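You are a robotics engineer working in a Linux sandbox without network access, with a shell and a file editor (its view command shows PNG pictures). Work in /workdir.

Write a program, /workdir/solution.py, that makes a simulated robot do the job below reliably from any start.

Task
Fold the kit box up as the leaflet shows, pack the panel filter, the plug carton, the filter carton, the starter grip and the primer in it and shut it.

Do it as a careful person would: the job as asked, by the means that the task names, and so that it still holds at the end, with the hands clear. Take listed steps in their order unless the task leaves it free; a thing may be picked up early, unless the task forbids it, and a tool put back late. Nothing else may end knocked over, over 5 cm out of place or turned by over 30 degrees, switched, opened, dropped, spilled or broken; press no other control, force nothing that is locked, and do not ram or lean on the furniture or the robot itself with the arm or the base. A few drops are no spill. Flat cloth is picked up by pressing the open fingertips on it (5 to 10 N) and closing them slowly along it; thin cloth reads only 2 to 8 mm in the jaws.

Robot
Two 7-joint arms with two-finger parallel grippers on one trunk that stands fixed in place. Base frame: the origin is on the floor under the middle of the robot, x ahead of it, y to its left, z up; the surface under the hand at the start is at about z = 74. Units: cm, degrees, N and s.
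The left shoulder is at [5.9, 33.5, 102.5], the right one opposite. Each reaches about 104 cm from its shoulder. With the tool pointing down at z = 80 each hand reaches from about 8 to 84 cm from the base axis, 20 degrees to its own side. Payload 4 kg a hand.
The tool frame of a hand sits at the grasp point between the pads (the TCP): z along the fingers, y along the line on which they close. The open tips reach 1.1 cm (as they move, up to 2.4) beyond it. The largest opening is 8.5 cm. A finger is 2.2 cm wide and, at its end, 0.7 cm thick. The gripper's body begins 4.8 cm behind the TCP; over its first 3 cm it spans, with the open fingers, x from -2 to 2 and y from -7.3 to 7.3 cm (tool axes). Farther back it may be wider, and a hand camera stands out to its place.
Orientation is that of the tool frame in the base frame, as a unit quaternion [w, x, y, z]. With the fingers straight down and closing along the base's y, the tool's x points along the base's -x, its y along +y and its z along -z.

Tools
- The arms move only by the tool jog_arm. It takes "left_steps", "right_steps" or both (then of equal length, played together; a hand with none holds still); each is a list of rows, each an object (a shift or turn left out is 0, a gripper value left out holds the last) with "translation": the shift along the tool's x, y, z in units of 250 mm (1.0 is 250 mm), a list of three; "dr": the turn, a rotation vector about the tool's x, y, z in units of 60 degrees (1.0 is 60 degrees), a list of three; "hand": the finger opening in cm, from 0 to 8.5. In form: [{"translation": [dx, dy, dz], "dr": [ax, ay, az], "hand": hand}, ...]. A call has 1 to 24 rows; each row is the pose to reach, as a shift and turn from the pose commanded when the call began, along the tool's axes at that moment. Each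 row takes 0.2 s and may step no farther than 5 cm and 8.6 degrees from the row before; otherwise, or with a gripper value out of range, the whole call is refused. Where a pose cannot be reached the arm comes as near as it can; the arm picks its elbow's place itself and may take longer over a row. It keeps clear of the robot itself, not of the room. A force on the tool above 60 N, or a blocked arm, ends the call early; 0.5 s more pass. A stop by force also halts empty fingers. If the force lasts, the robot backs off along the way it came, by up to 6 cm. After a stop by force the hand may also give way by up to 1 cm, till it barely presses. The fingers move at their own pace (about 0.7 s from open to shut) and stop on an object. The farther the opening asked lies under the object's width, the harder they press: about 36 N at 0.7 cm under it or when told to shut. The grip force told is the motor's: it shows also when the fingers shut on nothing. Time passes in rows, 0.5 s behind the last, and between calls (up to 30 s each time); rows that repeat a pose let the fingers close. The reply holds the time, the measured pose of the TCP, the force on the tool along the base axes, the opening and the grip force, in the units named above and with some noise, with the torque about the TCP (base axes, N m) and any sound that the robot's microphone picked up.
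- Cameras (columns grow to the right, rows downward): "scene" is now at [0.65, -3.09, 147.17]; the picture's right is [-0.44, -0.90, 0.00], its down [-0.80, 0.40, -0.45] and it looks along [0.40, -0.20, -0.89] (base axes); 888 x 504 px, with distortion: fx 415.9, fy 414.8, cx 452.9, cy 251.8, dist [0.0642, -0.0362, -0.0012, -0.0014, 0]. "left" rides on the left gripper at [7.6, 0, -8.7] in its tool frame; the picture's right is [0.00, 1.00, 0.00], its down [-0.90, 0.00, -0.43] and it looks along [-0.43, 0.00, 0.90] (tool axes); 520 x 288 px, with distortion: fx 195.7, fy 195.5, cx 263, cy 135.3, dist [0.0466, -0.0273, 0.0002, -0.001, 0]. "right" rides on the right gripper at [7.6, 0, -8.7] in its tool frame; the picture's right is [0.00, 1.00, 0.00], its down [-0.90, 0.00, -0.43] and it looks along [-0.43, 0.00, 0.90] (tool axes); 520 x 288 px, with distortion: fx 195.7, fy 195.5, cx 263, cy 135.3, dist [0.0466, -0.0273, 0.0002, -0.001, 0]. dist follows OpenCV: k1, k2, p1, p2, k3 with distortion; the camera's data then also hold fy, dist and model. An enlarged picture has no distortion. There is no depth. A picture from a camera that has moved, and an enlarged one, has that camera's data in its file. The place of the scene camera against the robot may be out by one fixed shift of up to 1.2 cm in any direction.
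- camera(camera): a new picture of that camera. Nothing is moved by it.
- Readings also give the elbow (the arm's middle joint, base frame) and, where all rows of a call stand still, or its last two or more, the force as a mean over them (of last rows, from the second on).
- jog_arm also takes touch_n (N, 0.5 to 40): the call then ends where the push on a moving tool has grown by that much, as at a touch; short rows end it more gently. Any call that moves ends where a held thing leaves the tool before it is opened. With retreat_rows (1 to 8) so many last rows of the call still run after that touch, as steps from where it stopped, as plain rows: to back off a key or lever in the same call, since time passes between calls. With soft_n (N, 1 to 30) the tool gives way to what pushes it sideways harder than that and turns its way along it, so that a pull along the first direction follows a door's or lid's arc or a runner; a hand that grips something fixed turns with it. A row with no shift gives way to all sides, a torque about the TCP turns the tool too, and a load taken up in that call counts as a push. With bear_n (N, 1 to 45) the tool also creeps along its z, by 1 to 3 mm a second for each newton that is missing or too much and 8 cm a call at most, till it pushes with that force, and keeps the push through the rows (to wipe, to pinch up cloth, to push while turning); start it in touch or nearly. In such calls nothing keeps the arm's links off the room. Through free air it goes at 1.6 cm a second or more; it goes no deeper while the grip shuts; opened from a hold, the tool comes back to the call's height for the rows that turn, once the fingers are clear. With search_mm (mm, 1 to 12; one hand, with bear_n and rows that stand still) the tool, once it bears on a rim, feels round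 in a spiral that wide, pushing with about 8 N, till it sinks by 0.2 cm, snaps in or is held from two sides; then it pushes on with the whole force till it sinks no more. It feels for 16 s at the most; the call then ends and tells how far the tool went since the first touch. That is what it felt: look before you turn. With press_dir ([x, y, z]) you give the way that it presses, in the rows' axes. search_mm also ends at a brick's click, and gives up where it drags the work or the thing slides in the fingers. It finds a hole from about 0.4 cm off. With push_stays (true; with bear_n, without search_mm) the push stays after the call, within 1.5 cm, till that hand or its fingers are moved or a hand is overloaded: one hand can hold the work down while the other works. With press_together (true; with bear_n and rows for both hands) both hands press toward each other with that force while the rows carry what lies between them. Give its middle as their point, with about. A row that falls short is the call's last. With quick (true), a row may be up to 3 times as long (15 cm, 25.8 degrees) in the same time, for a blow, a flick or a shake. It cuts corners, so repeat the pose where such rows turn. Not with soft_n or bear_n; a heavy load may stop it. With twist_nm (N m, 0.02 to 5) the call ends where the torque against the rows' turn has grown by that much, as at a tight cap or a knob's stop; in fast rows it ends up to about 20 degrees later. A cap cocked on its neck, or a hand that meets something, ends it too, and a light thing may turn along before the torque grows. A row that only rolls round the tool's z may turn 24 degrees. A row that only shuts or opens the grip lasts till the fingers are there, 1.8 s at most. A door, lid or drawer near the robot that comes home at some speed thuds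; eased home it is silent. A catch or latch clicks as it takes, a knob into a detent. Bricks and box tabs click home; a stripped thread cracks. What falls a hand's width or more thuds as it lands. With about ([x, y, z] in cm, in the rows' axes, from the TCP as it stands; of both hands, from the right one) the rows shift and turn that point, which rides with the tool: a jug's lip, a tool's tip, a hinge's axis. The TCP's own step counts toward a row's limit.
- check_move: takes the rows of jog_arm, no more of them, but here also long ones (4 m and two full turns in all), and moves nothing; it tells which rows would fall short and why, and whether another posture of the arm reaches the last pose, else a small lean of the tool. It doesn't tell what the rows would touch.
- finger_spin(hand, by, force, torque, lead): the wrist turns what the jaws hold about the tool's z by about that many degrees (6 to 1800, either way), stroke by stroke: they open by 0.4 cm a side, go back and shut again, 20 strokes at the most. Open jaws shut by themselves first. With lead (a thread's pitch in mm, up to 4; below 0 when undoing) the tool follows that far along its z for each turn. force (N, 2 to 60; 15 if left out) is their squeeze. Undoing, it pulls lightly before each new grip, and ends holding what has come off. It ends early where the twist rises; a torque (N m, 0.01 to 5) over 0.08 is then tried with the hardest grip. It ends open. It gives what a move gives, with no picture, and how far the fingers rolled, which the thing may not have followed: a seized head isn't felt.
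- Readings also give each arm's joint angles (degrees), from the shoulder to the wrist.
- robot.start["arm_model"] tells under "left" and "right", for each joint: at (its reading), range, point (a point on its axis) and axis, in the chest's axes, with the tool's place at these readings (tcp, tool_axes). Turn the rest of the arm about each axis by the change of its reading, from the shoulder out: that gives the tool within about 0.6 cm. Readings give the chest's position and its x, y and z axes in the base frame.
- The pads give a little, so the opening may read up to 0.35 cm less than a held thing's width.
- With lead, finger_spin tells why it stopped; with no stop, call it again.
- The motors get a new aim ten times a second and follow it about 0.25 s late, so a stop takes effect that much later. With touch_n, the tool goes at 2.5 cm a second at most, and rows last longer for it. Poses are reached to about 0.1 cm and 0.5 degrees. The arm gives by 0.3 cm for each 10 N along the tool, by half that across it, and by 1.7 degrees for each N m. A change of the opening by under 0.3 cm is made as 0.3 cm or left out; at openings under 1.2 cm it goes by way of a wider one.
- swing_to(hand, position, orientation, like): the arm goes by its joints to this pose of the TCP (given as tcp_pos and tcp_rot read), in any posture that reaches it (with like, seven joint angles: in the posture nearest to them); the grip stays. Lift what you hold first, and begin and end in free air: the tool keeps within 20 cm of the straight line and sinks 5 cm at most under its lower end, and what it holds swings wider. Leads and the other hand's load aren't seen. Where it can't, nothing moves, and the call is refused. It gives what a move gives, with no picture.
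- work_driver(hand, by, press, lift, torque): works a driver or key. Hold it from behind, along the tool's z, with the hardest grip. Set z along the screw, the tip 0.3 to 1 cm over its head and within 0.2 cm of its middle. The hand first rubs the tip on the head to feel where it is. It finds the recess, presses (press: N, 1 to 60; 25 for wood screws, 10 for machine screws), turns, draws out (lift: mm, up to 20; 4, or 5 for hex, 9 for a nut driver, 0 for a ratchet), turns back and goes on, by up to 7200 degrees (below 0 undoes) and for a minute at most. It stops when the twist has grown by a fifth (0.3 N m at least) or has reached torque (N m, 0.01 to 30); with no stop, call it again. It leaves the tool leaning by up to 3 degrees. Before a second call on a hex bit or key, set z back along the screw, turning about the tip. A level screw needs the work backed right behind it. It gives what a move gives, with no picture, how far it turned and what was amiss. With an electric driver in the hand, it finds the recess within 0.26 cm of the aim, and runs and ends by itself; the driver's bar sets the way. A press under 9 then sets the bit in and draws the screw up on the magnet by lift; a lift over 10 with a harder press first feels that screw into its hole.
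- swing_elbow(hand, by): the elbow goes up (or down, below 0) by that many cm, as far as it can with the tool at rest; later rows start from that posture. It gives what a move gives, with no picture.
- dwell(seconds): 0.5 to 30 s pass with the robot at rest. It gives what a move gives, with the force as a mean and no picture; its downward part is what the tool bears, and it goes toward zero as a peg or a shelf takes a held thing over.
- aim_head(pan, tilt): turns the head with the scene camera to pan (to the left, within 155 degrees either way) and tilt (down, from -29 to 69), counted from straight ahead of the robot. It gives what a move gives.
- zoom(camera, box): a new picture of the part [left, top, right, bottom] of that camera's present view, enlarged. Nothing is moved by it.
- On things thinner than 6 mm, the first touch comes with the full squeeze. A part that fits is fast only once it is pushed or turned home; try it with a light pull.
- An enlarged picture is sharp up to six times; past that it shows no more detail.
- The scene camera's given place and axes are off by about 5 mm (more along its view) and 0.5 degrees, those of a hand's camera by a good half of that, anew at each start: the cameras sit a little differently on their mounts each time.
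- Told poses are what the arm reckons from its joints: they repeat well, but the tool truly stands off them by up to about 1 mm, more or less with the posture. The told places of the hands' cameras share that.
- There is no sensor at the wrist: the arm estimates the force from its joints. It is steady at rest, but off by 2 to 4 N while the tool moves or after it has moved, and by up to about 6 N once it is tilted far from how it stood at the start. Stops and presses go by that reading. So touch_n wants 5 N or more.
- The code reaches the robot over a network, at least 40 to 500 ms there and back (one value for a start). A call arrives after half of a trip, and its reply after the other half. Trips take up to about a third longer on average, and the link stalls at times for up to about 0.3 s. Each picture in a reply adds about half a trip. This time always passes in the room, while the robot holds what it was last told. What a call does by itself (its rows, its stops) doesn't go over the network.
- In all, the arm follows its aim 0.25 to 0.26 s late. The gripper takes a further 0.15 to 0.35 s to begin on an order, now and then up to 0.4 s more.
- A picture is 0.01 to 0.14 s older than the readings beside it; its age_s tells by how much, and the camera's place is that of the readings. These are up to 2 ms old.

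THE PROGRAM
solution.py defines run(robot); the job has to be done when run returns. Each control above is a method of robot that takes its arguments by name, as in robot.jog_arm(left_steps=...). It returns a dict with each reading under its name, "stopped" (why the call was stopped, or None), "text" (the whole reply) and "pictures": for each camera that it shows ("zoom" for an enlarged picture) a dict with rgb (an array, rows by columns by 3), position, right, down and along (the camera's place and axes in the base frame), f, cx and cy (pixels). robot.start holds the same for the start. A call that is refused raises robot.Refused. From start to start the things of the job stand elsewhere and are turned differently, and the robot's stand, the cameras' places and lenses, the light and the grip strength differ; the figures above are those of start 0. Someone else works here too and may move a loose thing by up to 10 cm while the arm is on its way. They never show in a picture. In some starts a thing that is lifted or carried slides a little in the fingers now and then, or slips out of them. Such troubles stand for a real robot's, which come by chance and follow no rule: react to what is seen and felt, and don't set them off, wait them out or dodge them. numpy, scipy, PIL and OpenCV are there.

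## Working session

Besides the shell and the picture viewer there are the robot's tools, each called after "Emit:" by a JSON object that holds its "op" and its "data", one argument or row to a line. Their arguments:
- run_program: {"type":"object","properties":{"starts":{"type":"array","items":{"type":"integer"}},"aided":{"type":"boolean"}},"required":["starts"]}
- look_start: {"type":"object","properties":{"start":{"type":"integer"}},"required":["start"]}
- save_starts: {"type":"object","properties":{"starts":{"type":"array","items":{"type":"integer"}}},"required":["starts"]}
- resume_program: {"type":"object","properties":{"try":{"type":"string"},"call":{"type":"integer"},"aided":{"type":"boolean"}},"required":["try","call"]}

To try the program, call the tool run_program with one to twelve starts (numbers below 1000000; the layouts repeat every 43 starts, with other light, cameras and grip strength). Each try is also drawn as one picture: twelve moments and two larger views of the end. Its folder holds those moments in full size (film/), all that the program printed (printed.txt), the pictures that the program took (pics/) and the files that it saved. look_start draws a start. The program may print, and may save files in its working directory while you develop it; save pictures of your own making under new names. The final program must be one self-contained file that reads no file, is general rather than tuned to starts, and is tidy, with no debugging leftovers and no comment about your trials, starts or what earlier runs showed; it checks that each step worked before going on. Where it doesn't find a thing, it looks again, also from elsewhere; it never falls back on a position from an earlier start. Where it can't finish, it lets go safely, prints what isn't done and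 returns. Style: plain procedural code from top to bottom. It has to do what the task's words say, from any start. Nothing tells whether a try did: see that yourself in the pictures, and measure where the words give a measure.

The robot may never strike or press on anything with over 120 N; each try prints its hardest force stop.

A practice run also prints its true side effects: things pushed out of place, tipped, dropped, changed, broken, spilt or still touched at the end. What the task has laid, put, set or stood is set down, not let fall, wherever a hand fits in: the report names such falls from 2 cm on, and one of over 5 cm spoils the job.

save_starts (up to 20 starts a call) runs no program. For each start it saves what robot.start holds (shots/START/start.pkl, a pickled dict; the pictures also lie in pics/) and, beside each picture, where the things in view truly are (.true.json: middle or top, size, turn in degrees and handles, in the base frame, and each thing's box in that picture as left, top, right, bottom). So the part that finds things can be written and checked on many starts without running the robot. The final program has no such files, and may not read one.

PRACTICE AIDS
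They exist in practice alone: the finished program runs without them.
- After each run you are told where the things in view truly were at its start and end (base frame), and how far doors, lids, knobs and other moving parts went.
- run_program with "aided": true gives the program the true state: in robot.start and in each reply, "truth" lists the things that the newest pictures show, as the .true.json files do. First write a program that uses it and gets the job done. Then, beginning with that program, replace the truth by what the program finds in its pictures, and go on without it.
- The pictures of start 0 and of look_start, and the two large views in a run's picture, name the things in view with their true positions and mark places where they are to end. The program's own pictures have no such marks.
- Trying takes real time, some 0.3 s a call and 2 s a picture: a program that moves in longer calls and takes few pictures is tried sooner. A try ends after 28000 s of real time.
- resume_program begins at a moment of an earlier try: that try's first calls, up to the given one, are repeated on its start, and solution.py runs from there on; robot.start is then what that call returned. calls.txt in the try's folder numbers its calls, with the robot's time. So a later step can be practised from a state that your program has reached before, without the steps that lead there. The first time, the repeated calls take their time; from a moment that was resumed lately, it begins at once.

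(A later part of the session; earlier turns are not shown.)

Emit:
{"op": "run_program", "data": {
  "starts": [6],
  "aided": true
}}

```text
start 6: the program ran to its end; ended at 171 s after 88 calls; force stops 0; side effects: kit box is still touched; kit box inner is still touched; picture: runs/015_start6/film.png
truly, at the start (base frame, cm): kit box middle [52.3, 0.2, 74.1], turned -94.0 degrees; panel filter middle [47.8, 22.6, 75.0], turned 95.0 degrees; kit box inside top [52.5, 0.2, 74.3], turned -94.0 degrees; plug carton middle [40.5, 37.8, 75.1], turned 4.0 degrees; filter carton middle [60.1, -32.9, 75.1], turned 4.0 degrees; starter grip middle [47.1, -21.7, 74.9], turned -60.0 degrees; primer middle [54.0, 28.0, 75.1], turned 152.0 degrees; kit box right side middle [51.4, -11.9, 74.1], turned to 0.0 degrees (shut 90.0, open 0.0); kit box right front ear middle [41.7, -11.1, 74.1], turned to -0.0 degrees (shut 90.0, open 0.0); kit box left front ear middle [43.5, 13.0, 74.1], turned to -0.0 degrees (shut 90.0, open 0.0); kit box right back ear middle [61.0, -12.6, 74.1], turned to 0.0 degrees (shut 90.0, open 0.0); kit box left side middle [53.2, 12.3, 74.1], turned to 0.0 degrees (shut 90.0, open 0.0); kit box left back ear middle [62.7, 11.6, 74.1], turned to 0.0 degrees (shut 90.0, open 0.0); kit box right lid wing middle [70.5, -12.2, 74.1], turned to 0.0 degrees (shut 90.0, open 0.0); kit box front wall middle [42.7, 0.9, 74.1], turned to -0.0 degrees (shut 90.0, open 0.0); kit box back wall middle [61.9, -0.5, 74.1], turned to -0.0 degrees (shut 90.0, open 0.0)
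truly, at the end (base frame, cm): kit box middle [54.0, 0.2, 74.1], turned -93.0 degrees; panel filter middle [47.8, 22.6, 75.0], turned 95.0 degrees; kit box inside top [54.2, 0.2, 74.3], turned -93.0 degrees; plug carton middle [40.5, 37.8, 75.1], turned 4.0 degrees; filter carton middle [60.1, -32.9, 75.1], turned 4.0 degrees; starter grip middle [47.1, -21.7, 74.9], turned -60.0 degrees; primer middle [54.0, 28.0, 75.1], turned 152.0 degrees; kit box inner wall middle [43.3, 0.8, 75.9], turned to 127.9 degrees (shut 90.0, open 0.0); kit box left side middle [54.6, 10.9, 76.3], turned to 63.0 degrees (shut 90.0, open 0.0); kit box front wall middle [44.4, 0.7, 74.2], turned to 1.9 degrees (shut 90.0, open 0.0); kit box left back ear middle [61.8, 8.1, 77.6], turned to 79.4 degrees (shut 90.0, open 0.0); kit box right front ear middle [46.3, -7.6, 77.7], turned to 80.5 degrees (shut 90.0, open 0.0); kit box left front ear middle [47.3, 8.7, 77.7], turned to 82.4 degrees (shut 90.0, open 0.0); kit box wall top middle [41.7, 0.9, 74.4], turned to 12.9 degrees (shut 90.0, open 0.0); kit box back wall middle [63.7, -0.4, 74.1], turned to 0.0 degrees (shut 90.0, open 0.0); kit box right side middle [53.4, -10.6, 76.3], turned to 62.6 degrees (shut 90.0, open 0.0)
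truly, parts that move: kit box right side turns from 90 (shut) to 0 (open) degrees: 0 at the start, 0 to 150.8 on the way, 62.6 at the end; kit box right front ear turns from 90 (shut) to 0 (open) degrees: -0 at the start, -40.4 to 148.8 on the way, 80.5 at the end; kit box left front ear turns from 90 (shut) to 0 (open) degrees: -0 at the start, -44.4 to 149.2 on the way, 82.4 at the end; kit box right back ear turns from 90 (shut) to 0 (open) degrees: 0 at the start, -40.4 to 148.7 on the way, 80.1 at the end; kit box left side turns from 90 (shut) to 0 (open) degrees: 0 at the start, 0 to 152 on the way, 63 at the end; kit box left back ear turns from 90 (shut) to 0 (open) degrees: 0 at the start, -44.4 to 147.5 on the way, 79.4 at the end; kit box right lid wing turns from 90 (shut) to 0 (open) degrees: 0 at the start, 0 to 0 on the way, 0 at the end; kit box front wall turns from 90 (shut) to 0 (open) degrees: -0 at the start, -0 to 10.8 on the way, 1.9 at the end
3 box[0.1, 0.1, 0.1]-94/0
33 swept lfe=149 ls=81 rs=81 rbe=-31 rfe=-30 box[-0.0, 0.0, 0.1]-94/0 [-6.5, -4.0, 1.0] F[0.5, 0.0, -0.5] w0.0
35 ear rs=81 lfe=83 rbe=-31 rfe=-30 ls=81 box[-0.0, 0.0, 0.1]-94/0
39 swept lbe=147 ls=78 rs=81 lfe=83 rbe=-31 rfe=-30 box[-0.0, 0.0, 0.1]-94/0 [-6.5, 4.0, 1.3] F[0.5, 2.1, 0.9] w0.0
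41 ear rs=81 lbe=80 ls=63 rbe=-31 rfe=-30 lfe=82 box[-0.1, -0.0, 0.1]-94/0
h t=86 | l [-8.54, 8.39, 7.98] F[-1.7, 1.4, -0.2] w0.0 e0.12/0.2 | r [2.37, 0.03, 0.83] F[2.1, -2.3, 19.2] w0.0 e1.25/0.7
51 swept rfe=149 rs=81 ls=63 lfe=82 lbe=80 box[-0.0, 0.0, 0.1]-94/0 [6.6, -4.0, 1.1] F[-2.2, -0.9, -1.4] w0.0
53 ear ls=63 rfe=81 lfe=82 lbe=80 rs=81 box[-0.0, 0.0, 0.1]-94/0
57 swept rbe=148 rs=77 ls=63 lfe=82 lbe=80 rfe=81 box[-0.0, 0.0, 0.1]-94/0 [6.6, 4.0, 1.4] F[-2.4, 0.7, -1.9] w0.0
59 ear rbe=80 ls=63 lfe=82 lbe=80 rs=62 rfe=81 box[0.1, 0.1, 0.1]-94/0
62 done rs=62 ls=63 rfe=81 lfe=82 rbe=80 lbe=80 box[-0.0, 0.1, 0.2]-94/0
hold t=138 | l [-1.42, 0.96, 0.84] F[-5.4, -6.4, 23.2] w0.0 e1.25/0.6 | r [19.93, -4.21, 17.99] F[-1.0, 0.1, -1.7] w0.0 e0.06/0.2
69 push ls=63 lbe=80 lfe=82 rbe=80 rfe=81 box[0.1, 0.2, 0.1]-94/0 [0.0, -17.7, -0.0] F[0.9, -10.4, 5.4] w0.0
71 lift iw=4 wt=4 ls=63 lbe=80 fw=4 lfe=82 rbe=80 rfe=81 box[0.1, 0.4, 0.1]-94/0 [0.1, -17.4, 1.3] F[-0.9, -9.2, -1.1] w0.0
73 lift iw=9 wt=9 ls=63 lbe=80 fw=6 lfe=82 rbe=80 rfe=81 box[0.1, 0.7, 0.1]-94/0 [0.1, -16.7, 2.5] F[-1.6, -9.1, -0.1] w0.0
75 90 iw=54 wt=16 ls=63 lbe=80 lfe=82 rfe=81 rbe=80 box[0.0, 1.0, 0.1]-94/0 [0.0, -13.7, 4.6] F[3.5, -8.7, 9.2] w0.0
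77 over iw=130 wt=14 ls=63 lbe=80 lfe=82 rfe=81 rbe=80 box[0.0, 1.0, 0.1]-94/0 [-0.1, -9.5, 2.4] F[-1.5, -1.3, 2.7] w0.0
79 rest ls=63 lbe=80 iw=68 lfe=82 wt=7 rbe=80 rs=63 box[0.0, 1.0, 0.1]-94/0
hold t=160 | l [-1.49, 1.77, 0.85] F[-2.3, 2.9, 18.5] w0.0 e1.46/1.2 | r [0.0, -15.64, 9.12] F[-1.0, -1.2, -1.6] w0.0 e0.12/0.2
82 in iw=68 wt=7 ls=63 lbe=80 rfe=81 lfe=82 rbe=80 box[0.0, 0.0, 0.1]-94/0 [0.1, -10.6, 3.1] F[0.1, -1.3, -1.6] w8.51
84 a iw=96 fw=11 wt=12 ls=63 rfe=80 lfe=82 lbe=79 rbe=80 box[-0.1, 0.4, 0.1]-93/0 [0.0, -8.4, 4.4] F[0.6, -12.0, -1.3] w8.55
86 b iw=124 fw=5 ls=63 wt=14 rfe=80 lfe=82 lbe=79 rbe=80 box[-0.1, 0.5, 0.1]-93/0 [-0.0, -5.7, 5.9] F[-0.3, -4.3, -1.3] w8.51
88 c iw=128 ls=63 fw=2 lbe=79 rfe=80 lfe=82 wt=13 rs=63 box[-0.1, 0.4, 0.1]-93/0 [0.1, -3.9, 6.0] F[1.1, -3.2, -0.8] w8.51
hold t=171 | l [-1.58, 0.86, 0.84] F[-2.7, 4.4, 18.0] w0.0 e1.49/1.4 | r [0.06, -3.92, 6.01] F[1.1, -3.2, -0.8] w8.51 e0.10/0.4
```

```bash
cd /workdir; ls; cat mk; cat dev/lib0.py
```

```text
__pycache__
dev
mk
pics
runs
shots
solution.py
start0
tmp
#!/usr/bin/env python3
import sys,pickle,glob,base64,py_compile
a=sys.argv
s=''.join(open(f'/workdir/dev/{n}.py').read() for n in ['lib0','tray',a[1]])
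if len(a)>2:
    d=glob.glob(f'/workdir/runs/{int(a[2]):03d}_*')[0]; n=int(a[3])
    st=pickle.load(open(glob.glob(d+'/**/states.pkl',recursive=True)[0],'rb'))[n]
    s=s.replace('RESUME=None',f"import base64\nRESUME={{'n':{n},'S':pickle.loads(base64.b64decode({base64.b64encode(pickle.dumps(st))!r}))}}")
    print(d)
open('/workdir/solution.py','w').write(s); py_compile.compile('/workdir/solution.py')
import numpy as np, json, cv2, pickle
from scipy.spatial.transform import Rotation as Rot
S={}
def unit(v):
    v=np.asarray(v,float); return v/np.linalg.norm(v)
def frame(p,R=np.eye(3)):
    T=np.eye(4); T[:3,:3]=R; T[:3,3]=p; return T
def rot(axis,deg): return Rot.from_rotvec(unit(axis)*np.radians(deg)).as_matrix()
def measured(h):
    r=S['r']; q=r[h+'_tcp_rot']
    return frame(r[h+'_tcp_pos'],Rot.from_quat([q[1],q[2],q[3],q[0]]).as_matrix())
def note(r):
    if 'left_tcp_pos' in r: S['r']=r
    if 'left_tcp_pos' in r:
        ex=[l for l in r['text'].split('\n') if not l.startswith(('t:','left_','right_','chest','head pan','stops so far')) and 'joints allow' not in l]
        if ex: print('   TXT',' / '.join(ex)[:400])
    if r.get('truth'): S['truth']={t['name']:t for t in r['truth']}
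    return r
def begin(robot):
    S['robot']=robot; note(robot.start)
    if 'r' not in S: note(robot.dwell(seconds=0.5))
    S['cmd']={h:measured(h) for h in ('left','right')}
    S['grip']={h:None for h in ('left','right')}
def reach(w): return 2.4-5.715*(1-np.sqrt(1-((w/2-0.5)/5.715)**2))
def blend(A,B,t):
    v=Rot.from_matrix(A[:3,:3].T@B[:3,:3]).as_rotvec()
    return frame(A[:3,3]+(B[:3,3]-A[:3,3])*t,A[:3,:3]@Rot.from_rotvec(v*t).as_matrix())
def gap(A,B):
    return np.linalg.norm(A[:3,3]-B[:3,3]),np.degrees(Rot.from_matrix(A[:3,:3].T@B[:3,:3]).magnitude())
def row(C,T,w):
    D=np.linalg.inv(C)@T
    r={'translation':[float(x) for x in D[:3,3]/25],'dr':[float(x) for x in Rot.from_matrix(D[:3,:3]).as_rotvec(degrees=True)/60]}
    if w is not None: r['hand']=float(w)
    return r
def move(left=None,right=None,step=3.0,turn=8.0,hold=0,**opt):
    """paths: lists of poses or (pose, opening)"""
    paths={h:[(q if isinstance(q,tuple) else (q,None)) for q in p] for h,p in (('left',left),('right',right)) if p is not None}
    n=max(len(p) for p in paths.values())
    rows={h:[] for h in paths}; last={h:S['cmd'][h] for h in paths}
    for i in range(n):
        goal={h:p[min(i,len(p)-1)] for h,p in paths.items()}
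        goal={h:((last[h] if g[0] is None else g[0]),g[1]) for h,g in goal.items()}
        k=1
        for h in paths:
            d,a=gap(last[h],goal[h][0]); k=max(k,int(np.ceil(d/step-1e-6)),int(np.ceil(a/turn-1e-6)))
        for h in paths:
            rows[h]+=[(blend(last[h],goal[h][0],(j+1)/k),goal[h][1]) for j in range(k)]
            last[h]=goal[h][0]
    for h in paths: rows[h]+=[rows[h][-1]]*hold
    m=len(next(iter(rows.values())))
    for i in range(0,m,24):
        args={h+'_steps':[row(S['cmd'][h],T,w) for T,w in rows[h][i:i+24]] for h in paths}
        r=note(S['robot'].jog_arm(**args,**opt))
        for h in paths: S['cmd'][h]=rows[h][i:i+24][-1][0]
        if r['stopped'] or 'bear_n' in opt or 'soft_n' in opt:
            for h in paths: S['cmd'][h]=measured(h)
            if r['stopped']:
                break
    return r
def swing(h,T,like=None):
    q=Rot.from_matrix(T[:3,:3]).as_quat()
    kw={} if like is None else {'like':like}
    r=note(S['robot'].swing_to(hand=h,position=[float(x) for x in T[:3,3]],orientation=[float(q[3]),float(q[0]),float(q[1]),float(q[2])],**kw))
    S['cmd'][h]=measured(h); return r
def ori(z,x):
    z=unit(z); x=np.asarray(x,float); x=unit(x-z*(x@z)); return np.column_stack([x,np.cross(z,x),z])
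def tip(p,R,w=0.0,off=(0,0,0)):
    """TCP pose (base) with the fingertip centre (+off in tool axes) at p of the box frame"""
    return S['B']@frame(np.asarray(p,float)-R@(np.array([0,0,reach(w)])+off),R)
def true_box():
    T=S['truth']; b=T['kit box']; a=np.radians(b['yaw'])
    for l,r_ in (('kit box left side','kit box right side'),):
        if l in T and r_ in T:
            d=np.array(T[r_]['pivot'])-T[l]['pivot']; a=np.arctan2(d[1],d[0])
    return frame([b['centre'][0],b['centre'][1],74.0],rot([0,0,1],np.degrees(a)))
def inbox(h,w=0.0):
    T=np.linalg.inv(S['B'])@measured(h); return T[:3,3]+T[:3,2]*reach(w)
def show(tag,pic=None):
    r=S['r']; s=f"{tag} t={r['t']:.0f}"
    for h in ('left','right'):
        w=r[h+'_grip_width']
        s+=f" | {h[0]} {np.round(inbox(h,w),2).tolist()} F{np.round(S['B'][:3,:3].T@r[h+'_contact_force'],1).tolist()} w{w} e{gap(measured(h),S['cmd'][h])[0]:.2f}/{gap(measured(h),S['cmd'][h])[1]:.1f}"
    print(s)
    if pic is not None: look(pic)
def proj(p,X):
    d=np.asarray(X,float)-p['position']; z=d@p['along']; x=(d@p['right'])/z; y=(d@p['down'])/z
    if p.get('dist') is not None:
        k1,k2,p1,p2,k3=p['dist']; r2=x*x+y*y; g=1+k1*r2+k2*r2*r2+k3*r2**3
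        x,y=x*g+2*p1*x*y+p2*(r2+2*x*x), y*g+p1*(r2+2*y*y)+2*p2*x*y
    return np.stack([p['cx']+p['f']*x,p['cy']+p.get('fy',p['f'])*y],-1)
def look(at=(0,0,0),half=70):
    if 'scene' not in S: S['scene']=note(S['robot'].camera(camera='scene'))['pictures']['scene']
    u=proj(S['scene'],(S['B']@np.r_[at,1])[:3]); hw=half*1.76
    r=note(S['robot'].zoom(camera='scene',box=[int(max(0,u[0]-hw)),int(max(0,u[1]-half)),int(min(888,u[0]+hw)),int(min(504,u[1]+half))]))
    angles()
    return r['pictures']['zoom']
def angles():
    T=S.get('truth',{})
    s=' '.join(f"{''.join(w[0] for w in n.split()[2:])}={t['now']:.0f}" for n,t in T.items() if 'now' in t and abs(t['now'])>0.5)
    if 'kit box' in T:
        b=T['kit box']; s+=f" box{np.round((np.linalg.inv(S['B'])@np.r_[b['centre'],1])[:3],2).tolist()} yaw {b['yaw']} tilt {b['tilt']}"
    print('    >',s)
def now(name):
    t=S['truth'].get('kit box '+name); return None if t is None else t['now']
def peek(at=(0,0,0),half=45):
    if 'scene' not in S: S['scene']=note(S['robot'].camera(camera='scene'))['pictures']['scene']
    u=proj(S['scene'],(S['B']@np.r_[at,1])[:3]); hw=half*1.76
    return note(S['robot'].zoom(camera='scene',box=[int(max(0,u[0]-hw)),int(max(0,u[1]-half)),int(min(888,u[0]+hw)),int(min(504,u[1]+half))]))['pictures']['zoom']
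def force(h): return np.round(S['B'][:3,:3].T@S['r'][h+'_contact_force'],1).tolist()
RESUME=None
import copy as _copy
class Proxy:
    def __init__(s,robot):
        s.r=robot; s.n=RESUME['n'] if RESUME else 0; s.log={}; s.start=robot.start; s.Refused=robot.Refused
    def snap(s):
        s.log[s.n]=_copy.deepcopy({k:v for k,v in S.items() if k not in('robot','r','scene','truth','pics')})
    def __getattr__(s,k):
        def f(**kw):
            s.snap(); s.n+=1
            return getattr(s.r,k)(**kw)
        return f
def run(robot):
    p=Proxy(robot)
    try:
        begin(p)
        if RESUME: S.update(RESUME['S'])
        main(p)
    finally:
        p.snap(); pickle.dump(p.log,open('states.pkl','wb'))
```

```bash
cd /workdir; cat dev/tray.py; cat dev/e1.py; cat dev/model.py; cat dev/rect.py; cat dev/mont.py
```

```text
SIDE={'right':1,'left':-1}; OTHER={'right':'left','left':'right'}
BACK=[0,1,0]
def lean(dx,dy,x=BACK): return ori([np.tan(np.radians(dx)),np.tan(np.radians(dy)),-1],x)
def cs(a): return np.cos(np.radians(a)),np.sin(np.radians(a))
def st(tag,h=None,at=(0,0,2),half=60):
    peek(at,half); T=S['truth']
    s=' '.join(f"{''.join(w[0] for w in n.split()[2:])}={t['now']:.0f}" for n,t in T.items() if 'now' in t and abs(t['now'])>1)
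    b=T.get('kit box')
    if b: s+=f" box{np.round((np.linalg.inv(S['B'])@np.r_[b['centre'],1])[:3],1).tolist()}{b['yaw']:.0f}/{b['tilt']}"
    if h: s+=f" {np.round(inbox(h,S['r'][h+'_grip_width']),1).tolist()} F{force(h)} w{S['r'][h+'_grip_width']}"
    print(S["robot"].n,tag,s)
def locate():
    peek((0,0,0),110)
    if 'kit box' in S['truth']: S['B']=true_box()
def rise(h,z,w=None):
    T=S['cmd'][h].copy(); T[2,3]=max(T[2,3],74+z); return (T,w)
def park(h): return tip([SIDE[h]*20,-4,18],lean(0,0))
def prepare():
    move(left=[(rot4(S['cmd']['left'],a),0) for a in (90,180)],right=[(rot4(S['cmd']['right'],-a),0) for a in (90,180)])
    move(left=[park('left')],right=[park('right')])
def rot4(T,a): return frame(T[:3,3],rot([0,0,1],a)@T[:3,:3])
def hold_floor(h,x=2.5,y=0,depth=1.3):
    s=SIDE[h]; R=lean(-s*32,0,[s,0,0])
    move(**{h:[(tip([s*x,y,10],R),0),tip([s*x,y,1.5],R)]})
    move(**{h:[tip([s*x,y,0.88-depth],R)]},step=0.6,hold=1)
def release(h):
    move(**{h:[rise(h,14),park(h)]})
def fold_side(h,top=165,extra=0.5,wait=0):
    s=SIDE[h]; R=lean(0,0)
    f=lambda x,z: tip([s*(x+0.65),0,z],R)
    move(**{h:[(f(15.1,8),0),f(15.1,1)]})
    move(**{h:[f(15.1,-0.15)]},step=0.6,hold=1)
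    move(**{h:[f(13.4,-0.15)]+[f(9.65+4.9*cs(a)[0]-1.15,3.9*cs(a)[1]) for a in (10,20,30,40)]},step=0.25); st('lift',h)
    path=[f(11.8,3.1),f(10.8,3.5)]
    for a in range(90,top+1,15):
        c,n=cs(a); path.append(f(9.65+3.8*c+0.15*n,0.15+3.8*n-0.15*c))
    path.append(f(5.9,1.3-extra))
    move(**{h:path},step=0.6,hold=1); st('over',h)
    if wait: S['robot'].dwell(seconds=wait)
    move(**{h:path[::-1]+[f(11.5,8)]},step=1.2); st('rest')
def fold_ear(h,e,top=155):
    """e=-1 front ear, +1 back ear"""
    s=SIDE[h]
    def f(dx,dy,b,z=1.0):
        R=rot([0,1,0],s*b)@lean(0,15 if e>0 else 0)
        return tip([s*(9.65+dx),e*(6.82+dy),z+0.3*(e>0)],R)
    def arc(a):
        c,n=cs(a); r=3.9; d=1.25*abs(c)+1.1*abs(n)+0.15
        return f(0.2-r*n+d*c,r*c+d*n,np.interp(a,[30,90,130],[22,0,-14 if e>0 else -4]))
    move(**{h:[(f(3.6,0.3,22,8),0),f(3.6,0.3,22)]})
    path=[arc(a) for a in list(range(-30,top,15))+[top]]
    move(**{h:path},step=1.0,hold=1); st('swept',h)
    move(**{h:[arc(a) for a in range(top,59,-15)]+[arc(60)@frame([0,0,-7])]},step=1.5); st('ear')
def fold_inner(h,top=160):
    R=lean(0,0,[SIDE[h],0,0])
    f=lambda y,z: tip([0,-(y+0.65),z],R)
    move(**{h:[(f(18.0,8),0),f(18.0,1)]})
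    move(**{h:[f(18.0,-0.15)]},step=0.6,hold=1)
    move(**{h:[f(16.5,-0.15)]},step=0.25); st('push',h)
    move(**{h:[f(12.4+5.05*cs(a)[0]-0.95,4.0*cs(a)[1]) for a in (10,20)]},step=0.25); st('lift',h)
    move(**{h:[f(12.4+5.05*cs(a)[0]-0.95,4.0*cs(a)[1]) for a in (30,40)]},step=0.25); st('lift',h)
    path=[f(14.5,3.1),f(13.5,3.6)]
    for a in list(range(90,top,15))+[top]:
        c,n=cs(a); c2,n2=cs(a/2); path.append(f(12.09+0.63*c2+3.6*c+0.15*n,0.15+0.63*n2+3.6*n-0.15*c))
    move(**{h:path[:3]},step=0.6,hold=1); st('90',h)
    move(**{h:path[3:]},step=0.6,hold=1); st('over',h)
    move(**{h:path[::-1]+[f(15,9)]},step=1.2); st('rest')
def sides_and_ears():
    prepare(); locate()
    hold_floor('left'); fold_side('right'); release('left'); release('right'); locate()
    hold_floor('right'); fold_side('left'); locate()
    fold_ear('left',-1); fold_ear('left',1); show('h'); release('right'); release('left'); locate()
    hold_floor('left'); locate(); fold_ear('right',-1); fold_ear('right',1); release('right'); release('left'); st('done')

def straddle(h,ya,za,b,w):
    """front finger's pad edge at (ya,za); body leaning b degrees to the front"""
    R=lean(0,b,[SIDE[h],0,0])
    return (tip([0,ya,za],R,w,[0,-w/2*np.sign(R[1,1]),0]),w)
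def main(robot):
    S['B']=true_box()
    robot.aim_head(pan=0,tilt=55)
    sides_and_ears()
    locate(); hold_floor('left',1.5,1.0); show('hold'); fold_inner('right'); show('hold')
    locate(); h='right'
    def q(ya,za,b,w=8.5): return straddle(h,ya,za,b,w)
    move(right=[q(-15,7,35),q(-14,0.6,35)],hold=2); st('in',h)
    move(right=[q(-12.3,0.6,35),q(-11.9,1.2,35),q(-11.2,2.0,35)],step=0.5); st('a',h)
    move(right=[q(-10.2,2.8,35),q(-9,3.3,35)],step=0.5); st('b',h)
    move(right=[q(-7.4,3.5,35)],step=0.5); st('c',h); show('hold')
import numpy as np,pickle
from scipy.spatial.transform import Rotation as Rot
from scipy.spatial import cKDTree
exec(open('/workdir/dev/lib0.py').read())
def boxpts(lo,hi,d=0.4):
    g=[np.linspace(a,b,max(2,int(np.ceil((b-a)/d))+1)) for a,b in zip(lo,hi)]
    P=np.stack(np.meshgrid(*g,indexing='ij'),-1).reshape(-1,3)
    return P[(np.isclose(P,lo)|np.isclose(P,hi)).any(1)]
def link(a,b,r,hx,d=0.4):
    a=np.array(a);b=np.array(b);out=[]
    for t in np.linspace(0,1,int(np.linalg.norm(b-a)/d)+2):
        for an in np.arange(0,6.28,0.785):
            c=a+(b-a)*t+r*np.array([np.cos(an),np.sin(an)])
            out+=[[x,c[0],c[1]] for x in np.linspace(-hx,hx,5)]
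    return np.array(out)
def cyl(r,z0,z1,d=0.6):
    return np.array([[r*np.cos(a),r*np.sin(a),z] for a in np.arange(0,6.28,d/r) for z in np.arange(z0,z1+.01,d)])
_G={}
def gripper(w):
    w=round(w,1)
    if w in _G: return _G[w]
    h=w/2; e=reach(w); fj=np.array([h+0.75,e-4.45]); cj=fj+[1.8,-0.65]
    a=np.radians(46*(1-w/8.5)); dj=np.array([3.06+3.15*np.cos(a)+.61*np.sin(a),-8.35+3.15*np.sin(a)-.61*np.cos(a)])
    parts={'pad':boxpts([-1.1,h,e-3.75],[1.1,h+.7,e]),'finger':boxpts([-.8,h+.7,e-3.75],[.8,h+1.35,e-.7]),
           'links':np.vstack([link(fj,cj,.6,1.35),link([1.32,-7.75],fj,.6,1.95),link(cj,dj,.5,1.0),link([3.06,-8.35],dj,.5,1.0)])}
    parts={k:np.vstack([v,v*[1,-1,1]]) for k,v in parts.items()}
    parts['base']=np.vstack([boxpts([-2,-3.5,-9],[2,3.5,-6.3]),cyl(3.8,-14,-8),cyl(4.6,-31,-14,1.0)])
    parts['camera']=np.vstack([boxpts([6,-1.6,-12],[9.6,1.6,-8.2]),boxpts([3,-.8,-13],[7,.8,-11.5]),boxpts([3,-4.6,-17.5],[7.5,4.6,-14])])
    _G[w]=parts; return parts
PAN={ # name: parent, pivot, axis, outline
'floor':(None,None,None,[(-9.65,-7.15),(9.65,-7.15),(9.65,7.15),(-9.65,7.15)]),
'fw':('floor',(0,-7.17),(-1,0),[(-9.75,-7.17),(9.75,-7.17),(9.75,-12.09),(-9.75,-12.09)]),
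'wt':('fw',(0,-12.09),(-1,0),[(-9.35,-12.09),(9.35,-12.09),(9.35,-12.73),(-9.35,-12.73)]),
'iw':('wt',(0,-12.73),(-1,0),[(-9.35,-12.73),(9.35,-12.73),(9.05,-17.45),(-9.05,-17.45)]),
'bw':('floor',(0,7.15),(1,0),[(-9.62,7.15),(9.62,7.15),(9.62,12.05),(-9.62,12.05)]),
'lid':('bw',(0,12.05),(1,0),[(-9.18,12.05),(9.18,12.05),(9.18,25.31),(-9.18,25.31)]),
'flap':('lid',(0,25.31),(1,0),[(-8.65,25.31),(8.65,25.31),(7.55,29.45),(-7.55,29.45)])}
for s,n in ((1,'r'),(-1,'l')):
    m=lambda L:[(s*x,y) for x,y in L]
    PAN[n+'s']=('floor',(s*9.65,0),(0,-s),m([(9.65,-6.82),(14.55,-6.82),(14.55,6.82),(9.65,6.82)]))
    PAN[n+'fe']=(n+'s',(0,-6.82),(-1,0),m([(9.95,-6.82),(14.35,-6.82),(14.35,-10.75),(13.35,-12.75),(9.95,-12.75)]))
    PAN[n+'be']=(n+'s',(0,6.82),(1,0),m([(9.95,6.82),(14.35,6.82),(14.35,10.45),(13.35,12.45),(9.95,12.45)]))
    PAN[n+'w']=('lid',(s*9.18,0),(0,-s),m([(9.18,12.65),(10.2,12.8),(11.3,13.7),(12.4,15.2),(13.25,17.1),(13.25,23.1),(9.18,24.6)]))
def panel_T(n,ang):
    par,piv,ax,_=PAN[n]
    if par is None: return np.eye(4)
    p=np.r_[piv,.15]; R=rot(np.r_[ax,0],ang.get(n,0))
    return panel_T(par,ang)@frame(p-R@p,R)
def panel_pts(n,ang,d=0.25):
    import cv2
    o=np.array(PAN[n][3],np.float32); lo,hi=o.min(0),o.max(0)
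    g=np.stack(np.meshgrid(*[np.linspace(a,b,int((b-a)/d)+2) for a,b in zip(lo,hi)]),-1).reshape(-1,2)
    g=g[[cv2.pointPolygonTest(o,(float(x),float(y)),True)>-1e-3 for x,y in g]]
    T=panel_T(n,ang); return np.c_[g,np.full(len(g),.15)]@T[:3,:3].T+T[:3,3]
def gpts(T,w): return {k:v@T[:3,:3].T+T[:3,3] for k,v in gripper(w).items()}
def clear(T,w,ang,lim=1.5,skip=('floor',)):
    G=gpts(T,w); out=[]
    for n in PAN:
        if n in skip: continue
        t=cKDTree(panel_pts(n,ang))
        for k,v in G.items():
            d=t.query(v)[0].min()-.15
            if d<lim: out.append(f'{k}-{n}:{d:.1f}')
    for k,v in G.items():
        if k!='pad' and k!='finger' and v[:,2].min()<2.5: out.append(f'{k} z{v[:,2].min():.1f}')
    return out
def between(T1,w1,T2,w2):
    return round(float(cKDTree(np.vstack(list(gpts(T1,w1).values()))).query(np.vstack(list(gpts(T2,w2).values())))[0].min()),1)
def wrist_dist(h,T):
    return np.linalg.norm(T[:3,3]-30.96*T[:3,2]-[5.9,33.5 if h=='left' else -33.5,102.5])
S['B']=np.eye(4)
import json,cv2,numpy as np,sys
def load(f):
    p=json.load(open(f[:-4]+'.json')); 
    for k in ['position','right','down','along']: p[k]=np.array(p[k])
    p['rgb']=cv2.imread(f)[...,::-1].copy(); return p
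def proj(p,X):
    d=np.asarray(X,float)-p['position']; z=d@p['along']; x=(d@p['right'])/z; y=(d@p['down'])/z
    if p.get('dist') is not None:
        k1,k2,p1,p2,k3=p['dist']; r2=x*x+y*y; g=1+k1*r2+k2*r2*r2+k3*r2**3
        x,y=x*g+2*p1*x*y+p2*(r2+2*x*x), y*g+p1*(r2+2*y*y)+2*p2*x*y
    return np.stack([p['cx']+p['f']*x,p['cy']+p.get('fy',p['f'])*y],-1)
def rect(p,c,yaw,xr,yr,s,z=74.3):
    a=np.radians(yaw)
    X,Y=np.meshgrid(np.arange(xr[0],xr[1],1/s),np.arange(yr[1],yr[0],-1/s))
    P=np.stack([c[0]+X*np.cos(a)-Y*np.sin(a),c[1]+X*np.sin(a)+Y*np.cos(a),X*0+z],-1)
    u=proj(p,P).astype(np.float32)
    return cv2.remap(p['rgb'],u[...,0],u[...,1],cv2.INTER_CUBIC)
if __name__=='__main__':
    a=rect(load('runs/002_start6/pics/012_zoom.png'),[52.3,.2],-94.2,(-17,17),(-20,33),25)
    b=rect(load('runs/002_start6/pics/013_zoom.png'),[52.3,.2],-94.2,(-17,17),(-20,33),25)
    im=np.where((np.arange(a.shape[0])>33*25)[:,None,None],a,b)[...,::-1].copy()
    for x in range(-15,16,5): cv2.line(im,((x+17)*25,0),((x+17)*25,12),(0,0,255)); cv2.putText(im,str(x),((x+17)*25,26),0,.5,(0,0,255))
    for y in range(-20,33,5): cv2.line(im,(0,(33-y)*25),(12,(33-y)*25),(0,0,255)); cv2.putText(im,str(y),(14,(33-y)*25),0,.5,(0,0,255))
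    cv2.imwrite('tmp/r.png',im)
import sys,cv2,numpy as np
def mont(files,out,cols=2,w=888):
    ims=[cv2.imread(f) for f in files]
    ims=[cv2.resize(i,(w,int(i.shape[0]*w/i.shape[1])),interpolation=cv2.INTER_AREA if i.shape[1]>w else cv2.INTER_CUBIC) for i in ims]
    h=max(i.shape[0] for i in ims)
    ims=[np.pad(i,((0,h-i.shape[0]),(0,0),(0,0))) for i in ims]
    for i,f in zip(ims,files): cv2.putText(i,f[-34:],(4,14),0,0.45,(0,0,255),1)
    while len(ims)%cols: ims.append(np.zeros_like(ims[0]))
    cv2.imwrite(out,np.vstack([np.hstack(ims[r:r+cols]) for r in range(0,len(ims),cols)]))
if __name__=='__main__':
    mont(sys.argv[4:],sys.argv[1],int(sys.argv[2]),int(sys.argv[3]))
```

View /workdir/start0/pics/000_scene.png

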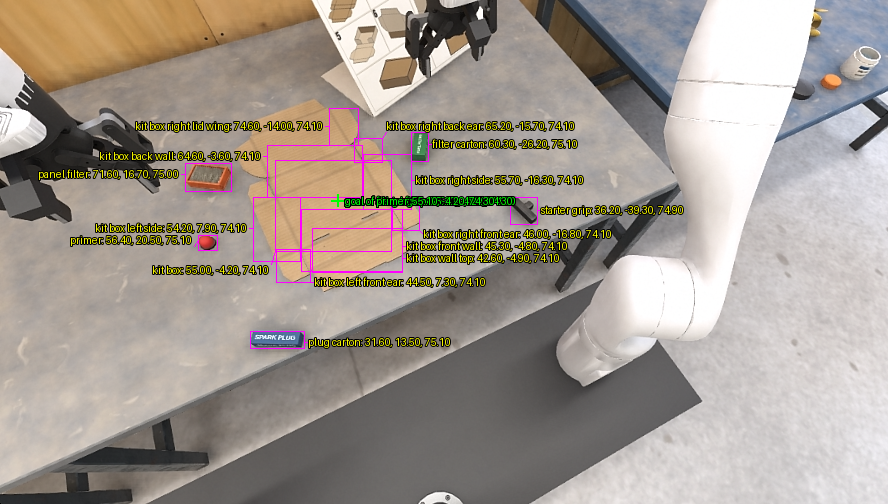

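```bash
cd /workdir; ls runs; ls runs/015*; ls runs/015*/pics | tail -30; cat runs/015*/printed.txt | cut -c1-220; tail -30 runs/015*/calls.txt | cut -c1-150; ls tmp
```

```text
002_start6
003_start6
004_start6
005_start6
006_start6
007_start6
008_start6
009_start6
010_start6
011_start6
012_start6
013_start6
014_start6
015_start6
calls.txt
film
film.png
pics
printed.txt
solution.py
states.pkl
073_zoom.json
073_zoom.png
075_zoom.json
075_zoom.png
079_zoom.json
079_zoom.png
080_zoom.json
080_zoom.png
088_zoom.json
088_zoom.png
090_zoom.json
090_zoom.png
092_zoom.json
092_zoom.png
095_zoom.json
095_zoom.png
097_zoom.json
097_zoom.png
099_zoom.json
099_zoom.png
100_zoom.json
100_zoom.png
103_zoom.json
103_zoom.png
105_zoom.json
105_zoom.png
107_zoom.json
107_zoom.png
109_zoom.json
109_zoom.png
11 lift rs=32 box[-0.1, 0.1, 0.1]-94/0 [14.1, -0.0, 2.5] F[14.6, -0.9, 4.1] w0.0
13 over rs=151 rbe=-40 rfe=-40 box[-0.1, 0.1, 0.1]-94/0 [6.7, 0.1, 2.1] F[6.1, -2.5, 20.4] w0.0
15 rest rs=81 rfe=-31 rbe=-31 box[-0.1, 0.1, 0.1]-94/0
24 lift ls=34 rs=81 rbe=-31 rfe=-30 box[0.1, 0.1, 0.1]-94/0 [-14.1, 0.2, 2.6] F[-15.5, 1.0, 5.6] w0.0
26 over ls=152 rs=81 lbe=-44 lfe=-44 rbe=-31 rfe=-30 box[0.1, 0.1, 0.1]-94/0 [-6.5, 0.2, 2.1] F[-4.0, -5.6, 24.4] w0.0
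28 rest rs=81 ls=82 rbe=-31 rfe=-30 lbe=-33 lfe=-33 box[0.1, 0.1, 0.1]-94/0
33 swept lfe=149 ls=81 rs=81 rbe=-31 rfe=-30 box[-0.0, 0.0, 0.1]-94/0 [-6.5, -4.0, 1.0] F[0.5, 0.0, -0.5] w0.0
35 ear rs=81 lfe=83 rbe=-31 rfe=-30 ls=81 box[-0.0, 0.0, 0.1]-94/0
39 swept lbe=147 ls=78 rs=81 lfe=83 rbe=-31 rfe=-30 box[-0.0, 0.0, 0.1]-94/0 [-6.5, 4.0, 1.3] F[0.5, 2.1, 0.9] w0.0
41 ear rs=81 lbe=80 ls=63 rbe=-31 rfe=-30 lfe=82 box[-0.1, -0.0, 0.1]-94/0
h t=86 | l [-8.54, 8.39, 7.98] F[-1.7, 1.4, -0.2] w0.0 e0.12/0.2 | r [2.37, 0.03, 0.83] F[2.1, -2.3, 19.2] w0.0 e1.25/0.7
51 swept rfe=149 rs=81 ls=63 lfe=82 lbe=80 box[-0.0, 0.0, 0.1]-94/0 [6.6, -4.0, 1.1] F[-2.2, -0.9, -1.4] w0.0
53 ear ls=63 rfe=81 lfe=82 lbe=80 rs=81 box[-0.0, 0.0, 0.1]-94/0
57 swept rbe=148 rs=77 ls=63 lfe=82 lbe=80 rfe=81 box[-0.0, 0.0, 0.1]-94/0 [6.6, 4.0, 1.4] F[-2.4, 0.7, -1.9] w0.0
59 ear rbe=80 ls=63 lfe=82 lbe=80 rs=62 rfe=81 box[0.1, 0.1, 0.1]-94/0
62 done rs=62 ls=63 rfe=81 lfe=82 rbe=80 lbe=80 box[-0.0, 0.1, 0.2]-94/0
hold t=138 | l [-1.42, 0.96, 0.84] F[-5.4, -6.4, 23.2] w0.0 e1.25/0.6 | r [19.93, -4.21, 17.99] F[-1.0, 0.1, -1.7] w0.0 e0.06/0.2
69 push ls=63 lbe=80 lfe=82 rbe=80 rfe=81 box[0.1, 0.2, 0.1]-94/0 [0.0, -17.7, -0.0] F[0.9, -10.4, 5.4] w0.0
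71 lift iw=4 wt=4 ls=63 lbe=80 fw=4 lfe=82 rbe=80 rfe=81 box[0.1, 0.4, 0.1]-94/0 [0.1, -17.4, 1.3] F[-0.9, -9.2, -1.1] w0.0
73 lift iw=9 wt=9 ls=63 lbe=80 fw=6 lfe=82 rbe=80 rfe=81 box[0.1, 0.7, 0.1]-94/0 [0.1, -16.7, 2.5] F[-1.6, -9.1, -0.1] w0.0
75 90 iw=54 wt=16 ls=63 lbe=80 lfe=82 rfe=81 rbe=80 box[0.0, 1.0, 0.1]-94/0 [0.0, -13.7, 4.6] F[3.5, -8.7, 9.2] w0.0
77 over iw=130 wt=14 ls=63 lbe=80 lfe=82 rfe=81 rbe=80 box[0.0, 1.0, 0.1]-94/0 [-0.1, -9.5, 2.4] F[-1.5, -1.3, 2.7] w0.0
79 rest ls=63 lbe=80 iw=68 lfe=82 wt=7 rbe=80 rs=63 box[0.0, 1.0, 0.1]-94/0
hold t=160 | l [-1.49, 1.77, 0.85] F[-2.3, 2.9, 18.5] w0.0 e1.46/1.2 | r [0.0, -15.64, 9.12] F[-1.0, -1.2, -1.6] w0.0 e0.12/0.2
82 in iw=68 wt=7 ls=63 lbe=80 rfe=81 lfe=82 rbe=80 box[0.0, 0.0, 0.1]-94/0 [0.1, -10.6, 3.1] F[0.1, -1.3, -1.6] w8.51
84 a iw=96 fw=11 wt=12 ls=63 rfe=80 lfe=82 lbe=79 rbe=80 box[-0.1, 0.4, 0.1]-93/0 [0.0, -8.4, 4.4] F[0.6, -12.0, -1.3] w8.55
86 b iw=124 fw=5 ls=63 wt=14 rfe=80 lfe=82 lbe=79 rbe=80 box[-0.1, 0.5, 0.1]-93/0 [-0.0, -5.7, 5.9] F[-0.3, -4.3, -1.3] w8.51
88 c iw=128 ls=63 fw=2 lbe=79 rfe=80 lfe=82 wt=13 rs=63 box[-0.1, 0.4, 0.1]-93/0 [0.1, -3.9, 6.0] F[1.1, -3.2, -0.8] w8.51
hold t=171 | l [-1.58, 0.86, 0.84] F[-2.7, 4.4, 18.0] w0.0 e1.49/1.4 | r [0.06, -3.92, 6.01] F[1.1, -3.2, -0.8] w8.51 e0.10/0.4
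59 124.6 s zoom
60 127.8 s jog_arm
61 132.1 s jog_arm
62 132.3 s zoom
63 132.6 s zoom
64 136.6 s jog_arm
65 138.3 s jog_arm
66 142.8 s jog_arm
67 144.1 s jog_arm
68 146.0 s jog_arm
69 146.2 s zoom
70 148.4 s jog_arm
71 148.6 s zoom
72 150.8 s jog_arm
73 151.0 s zoom
74 153.3 s jog_arm
75 153.5 s zoom
76 156.5 s jog_arm
77 156.7 s zoom
78 160.3 s jog_arm
79 160.5 s zoom
80 160.8 s zoom
81 164.2 s jog_arm
82 164.4 s zoom
83 167.1 s jog_arm
84 167.2 s zoom
85 169.3 s jog_arm
86 169.5 s zoom
87 171.1 s jog_arm
88 171.3 s zoom
c.py
m1.png
m2.png
r.png
```

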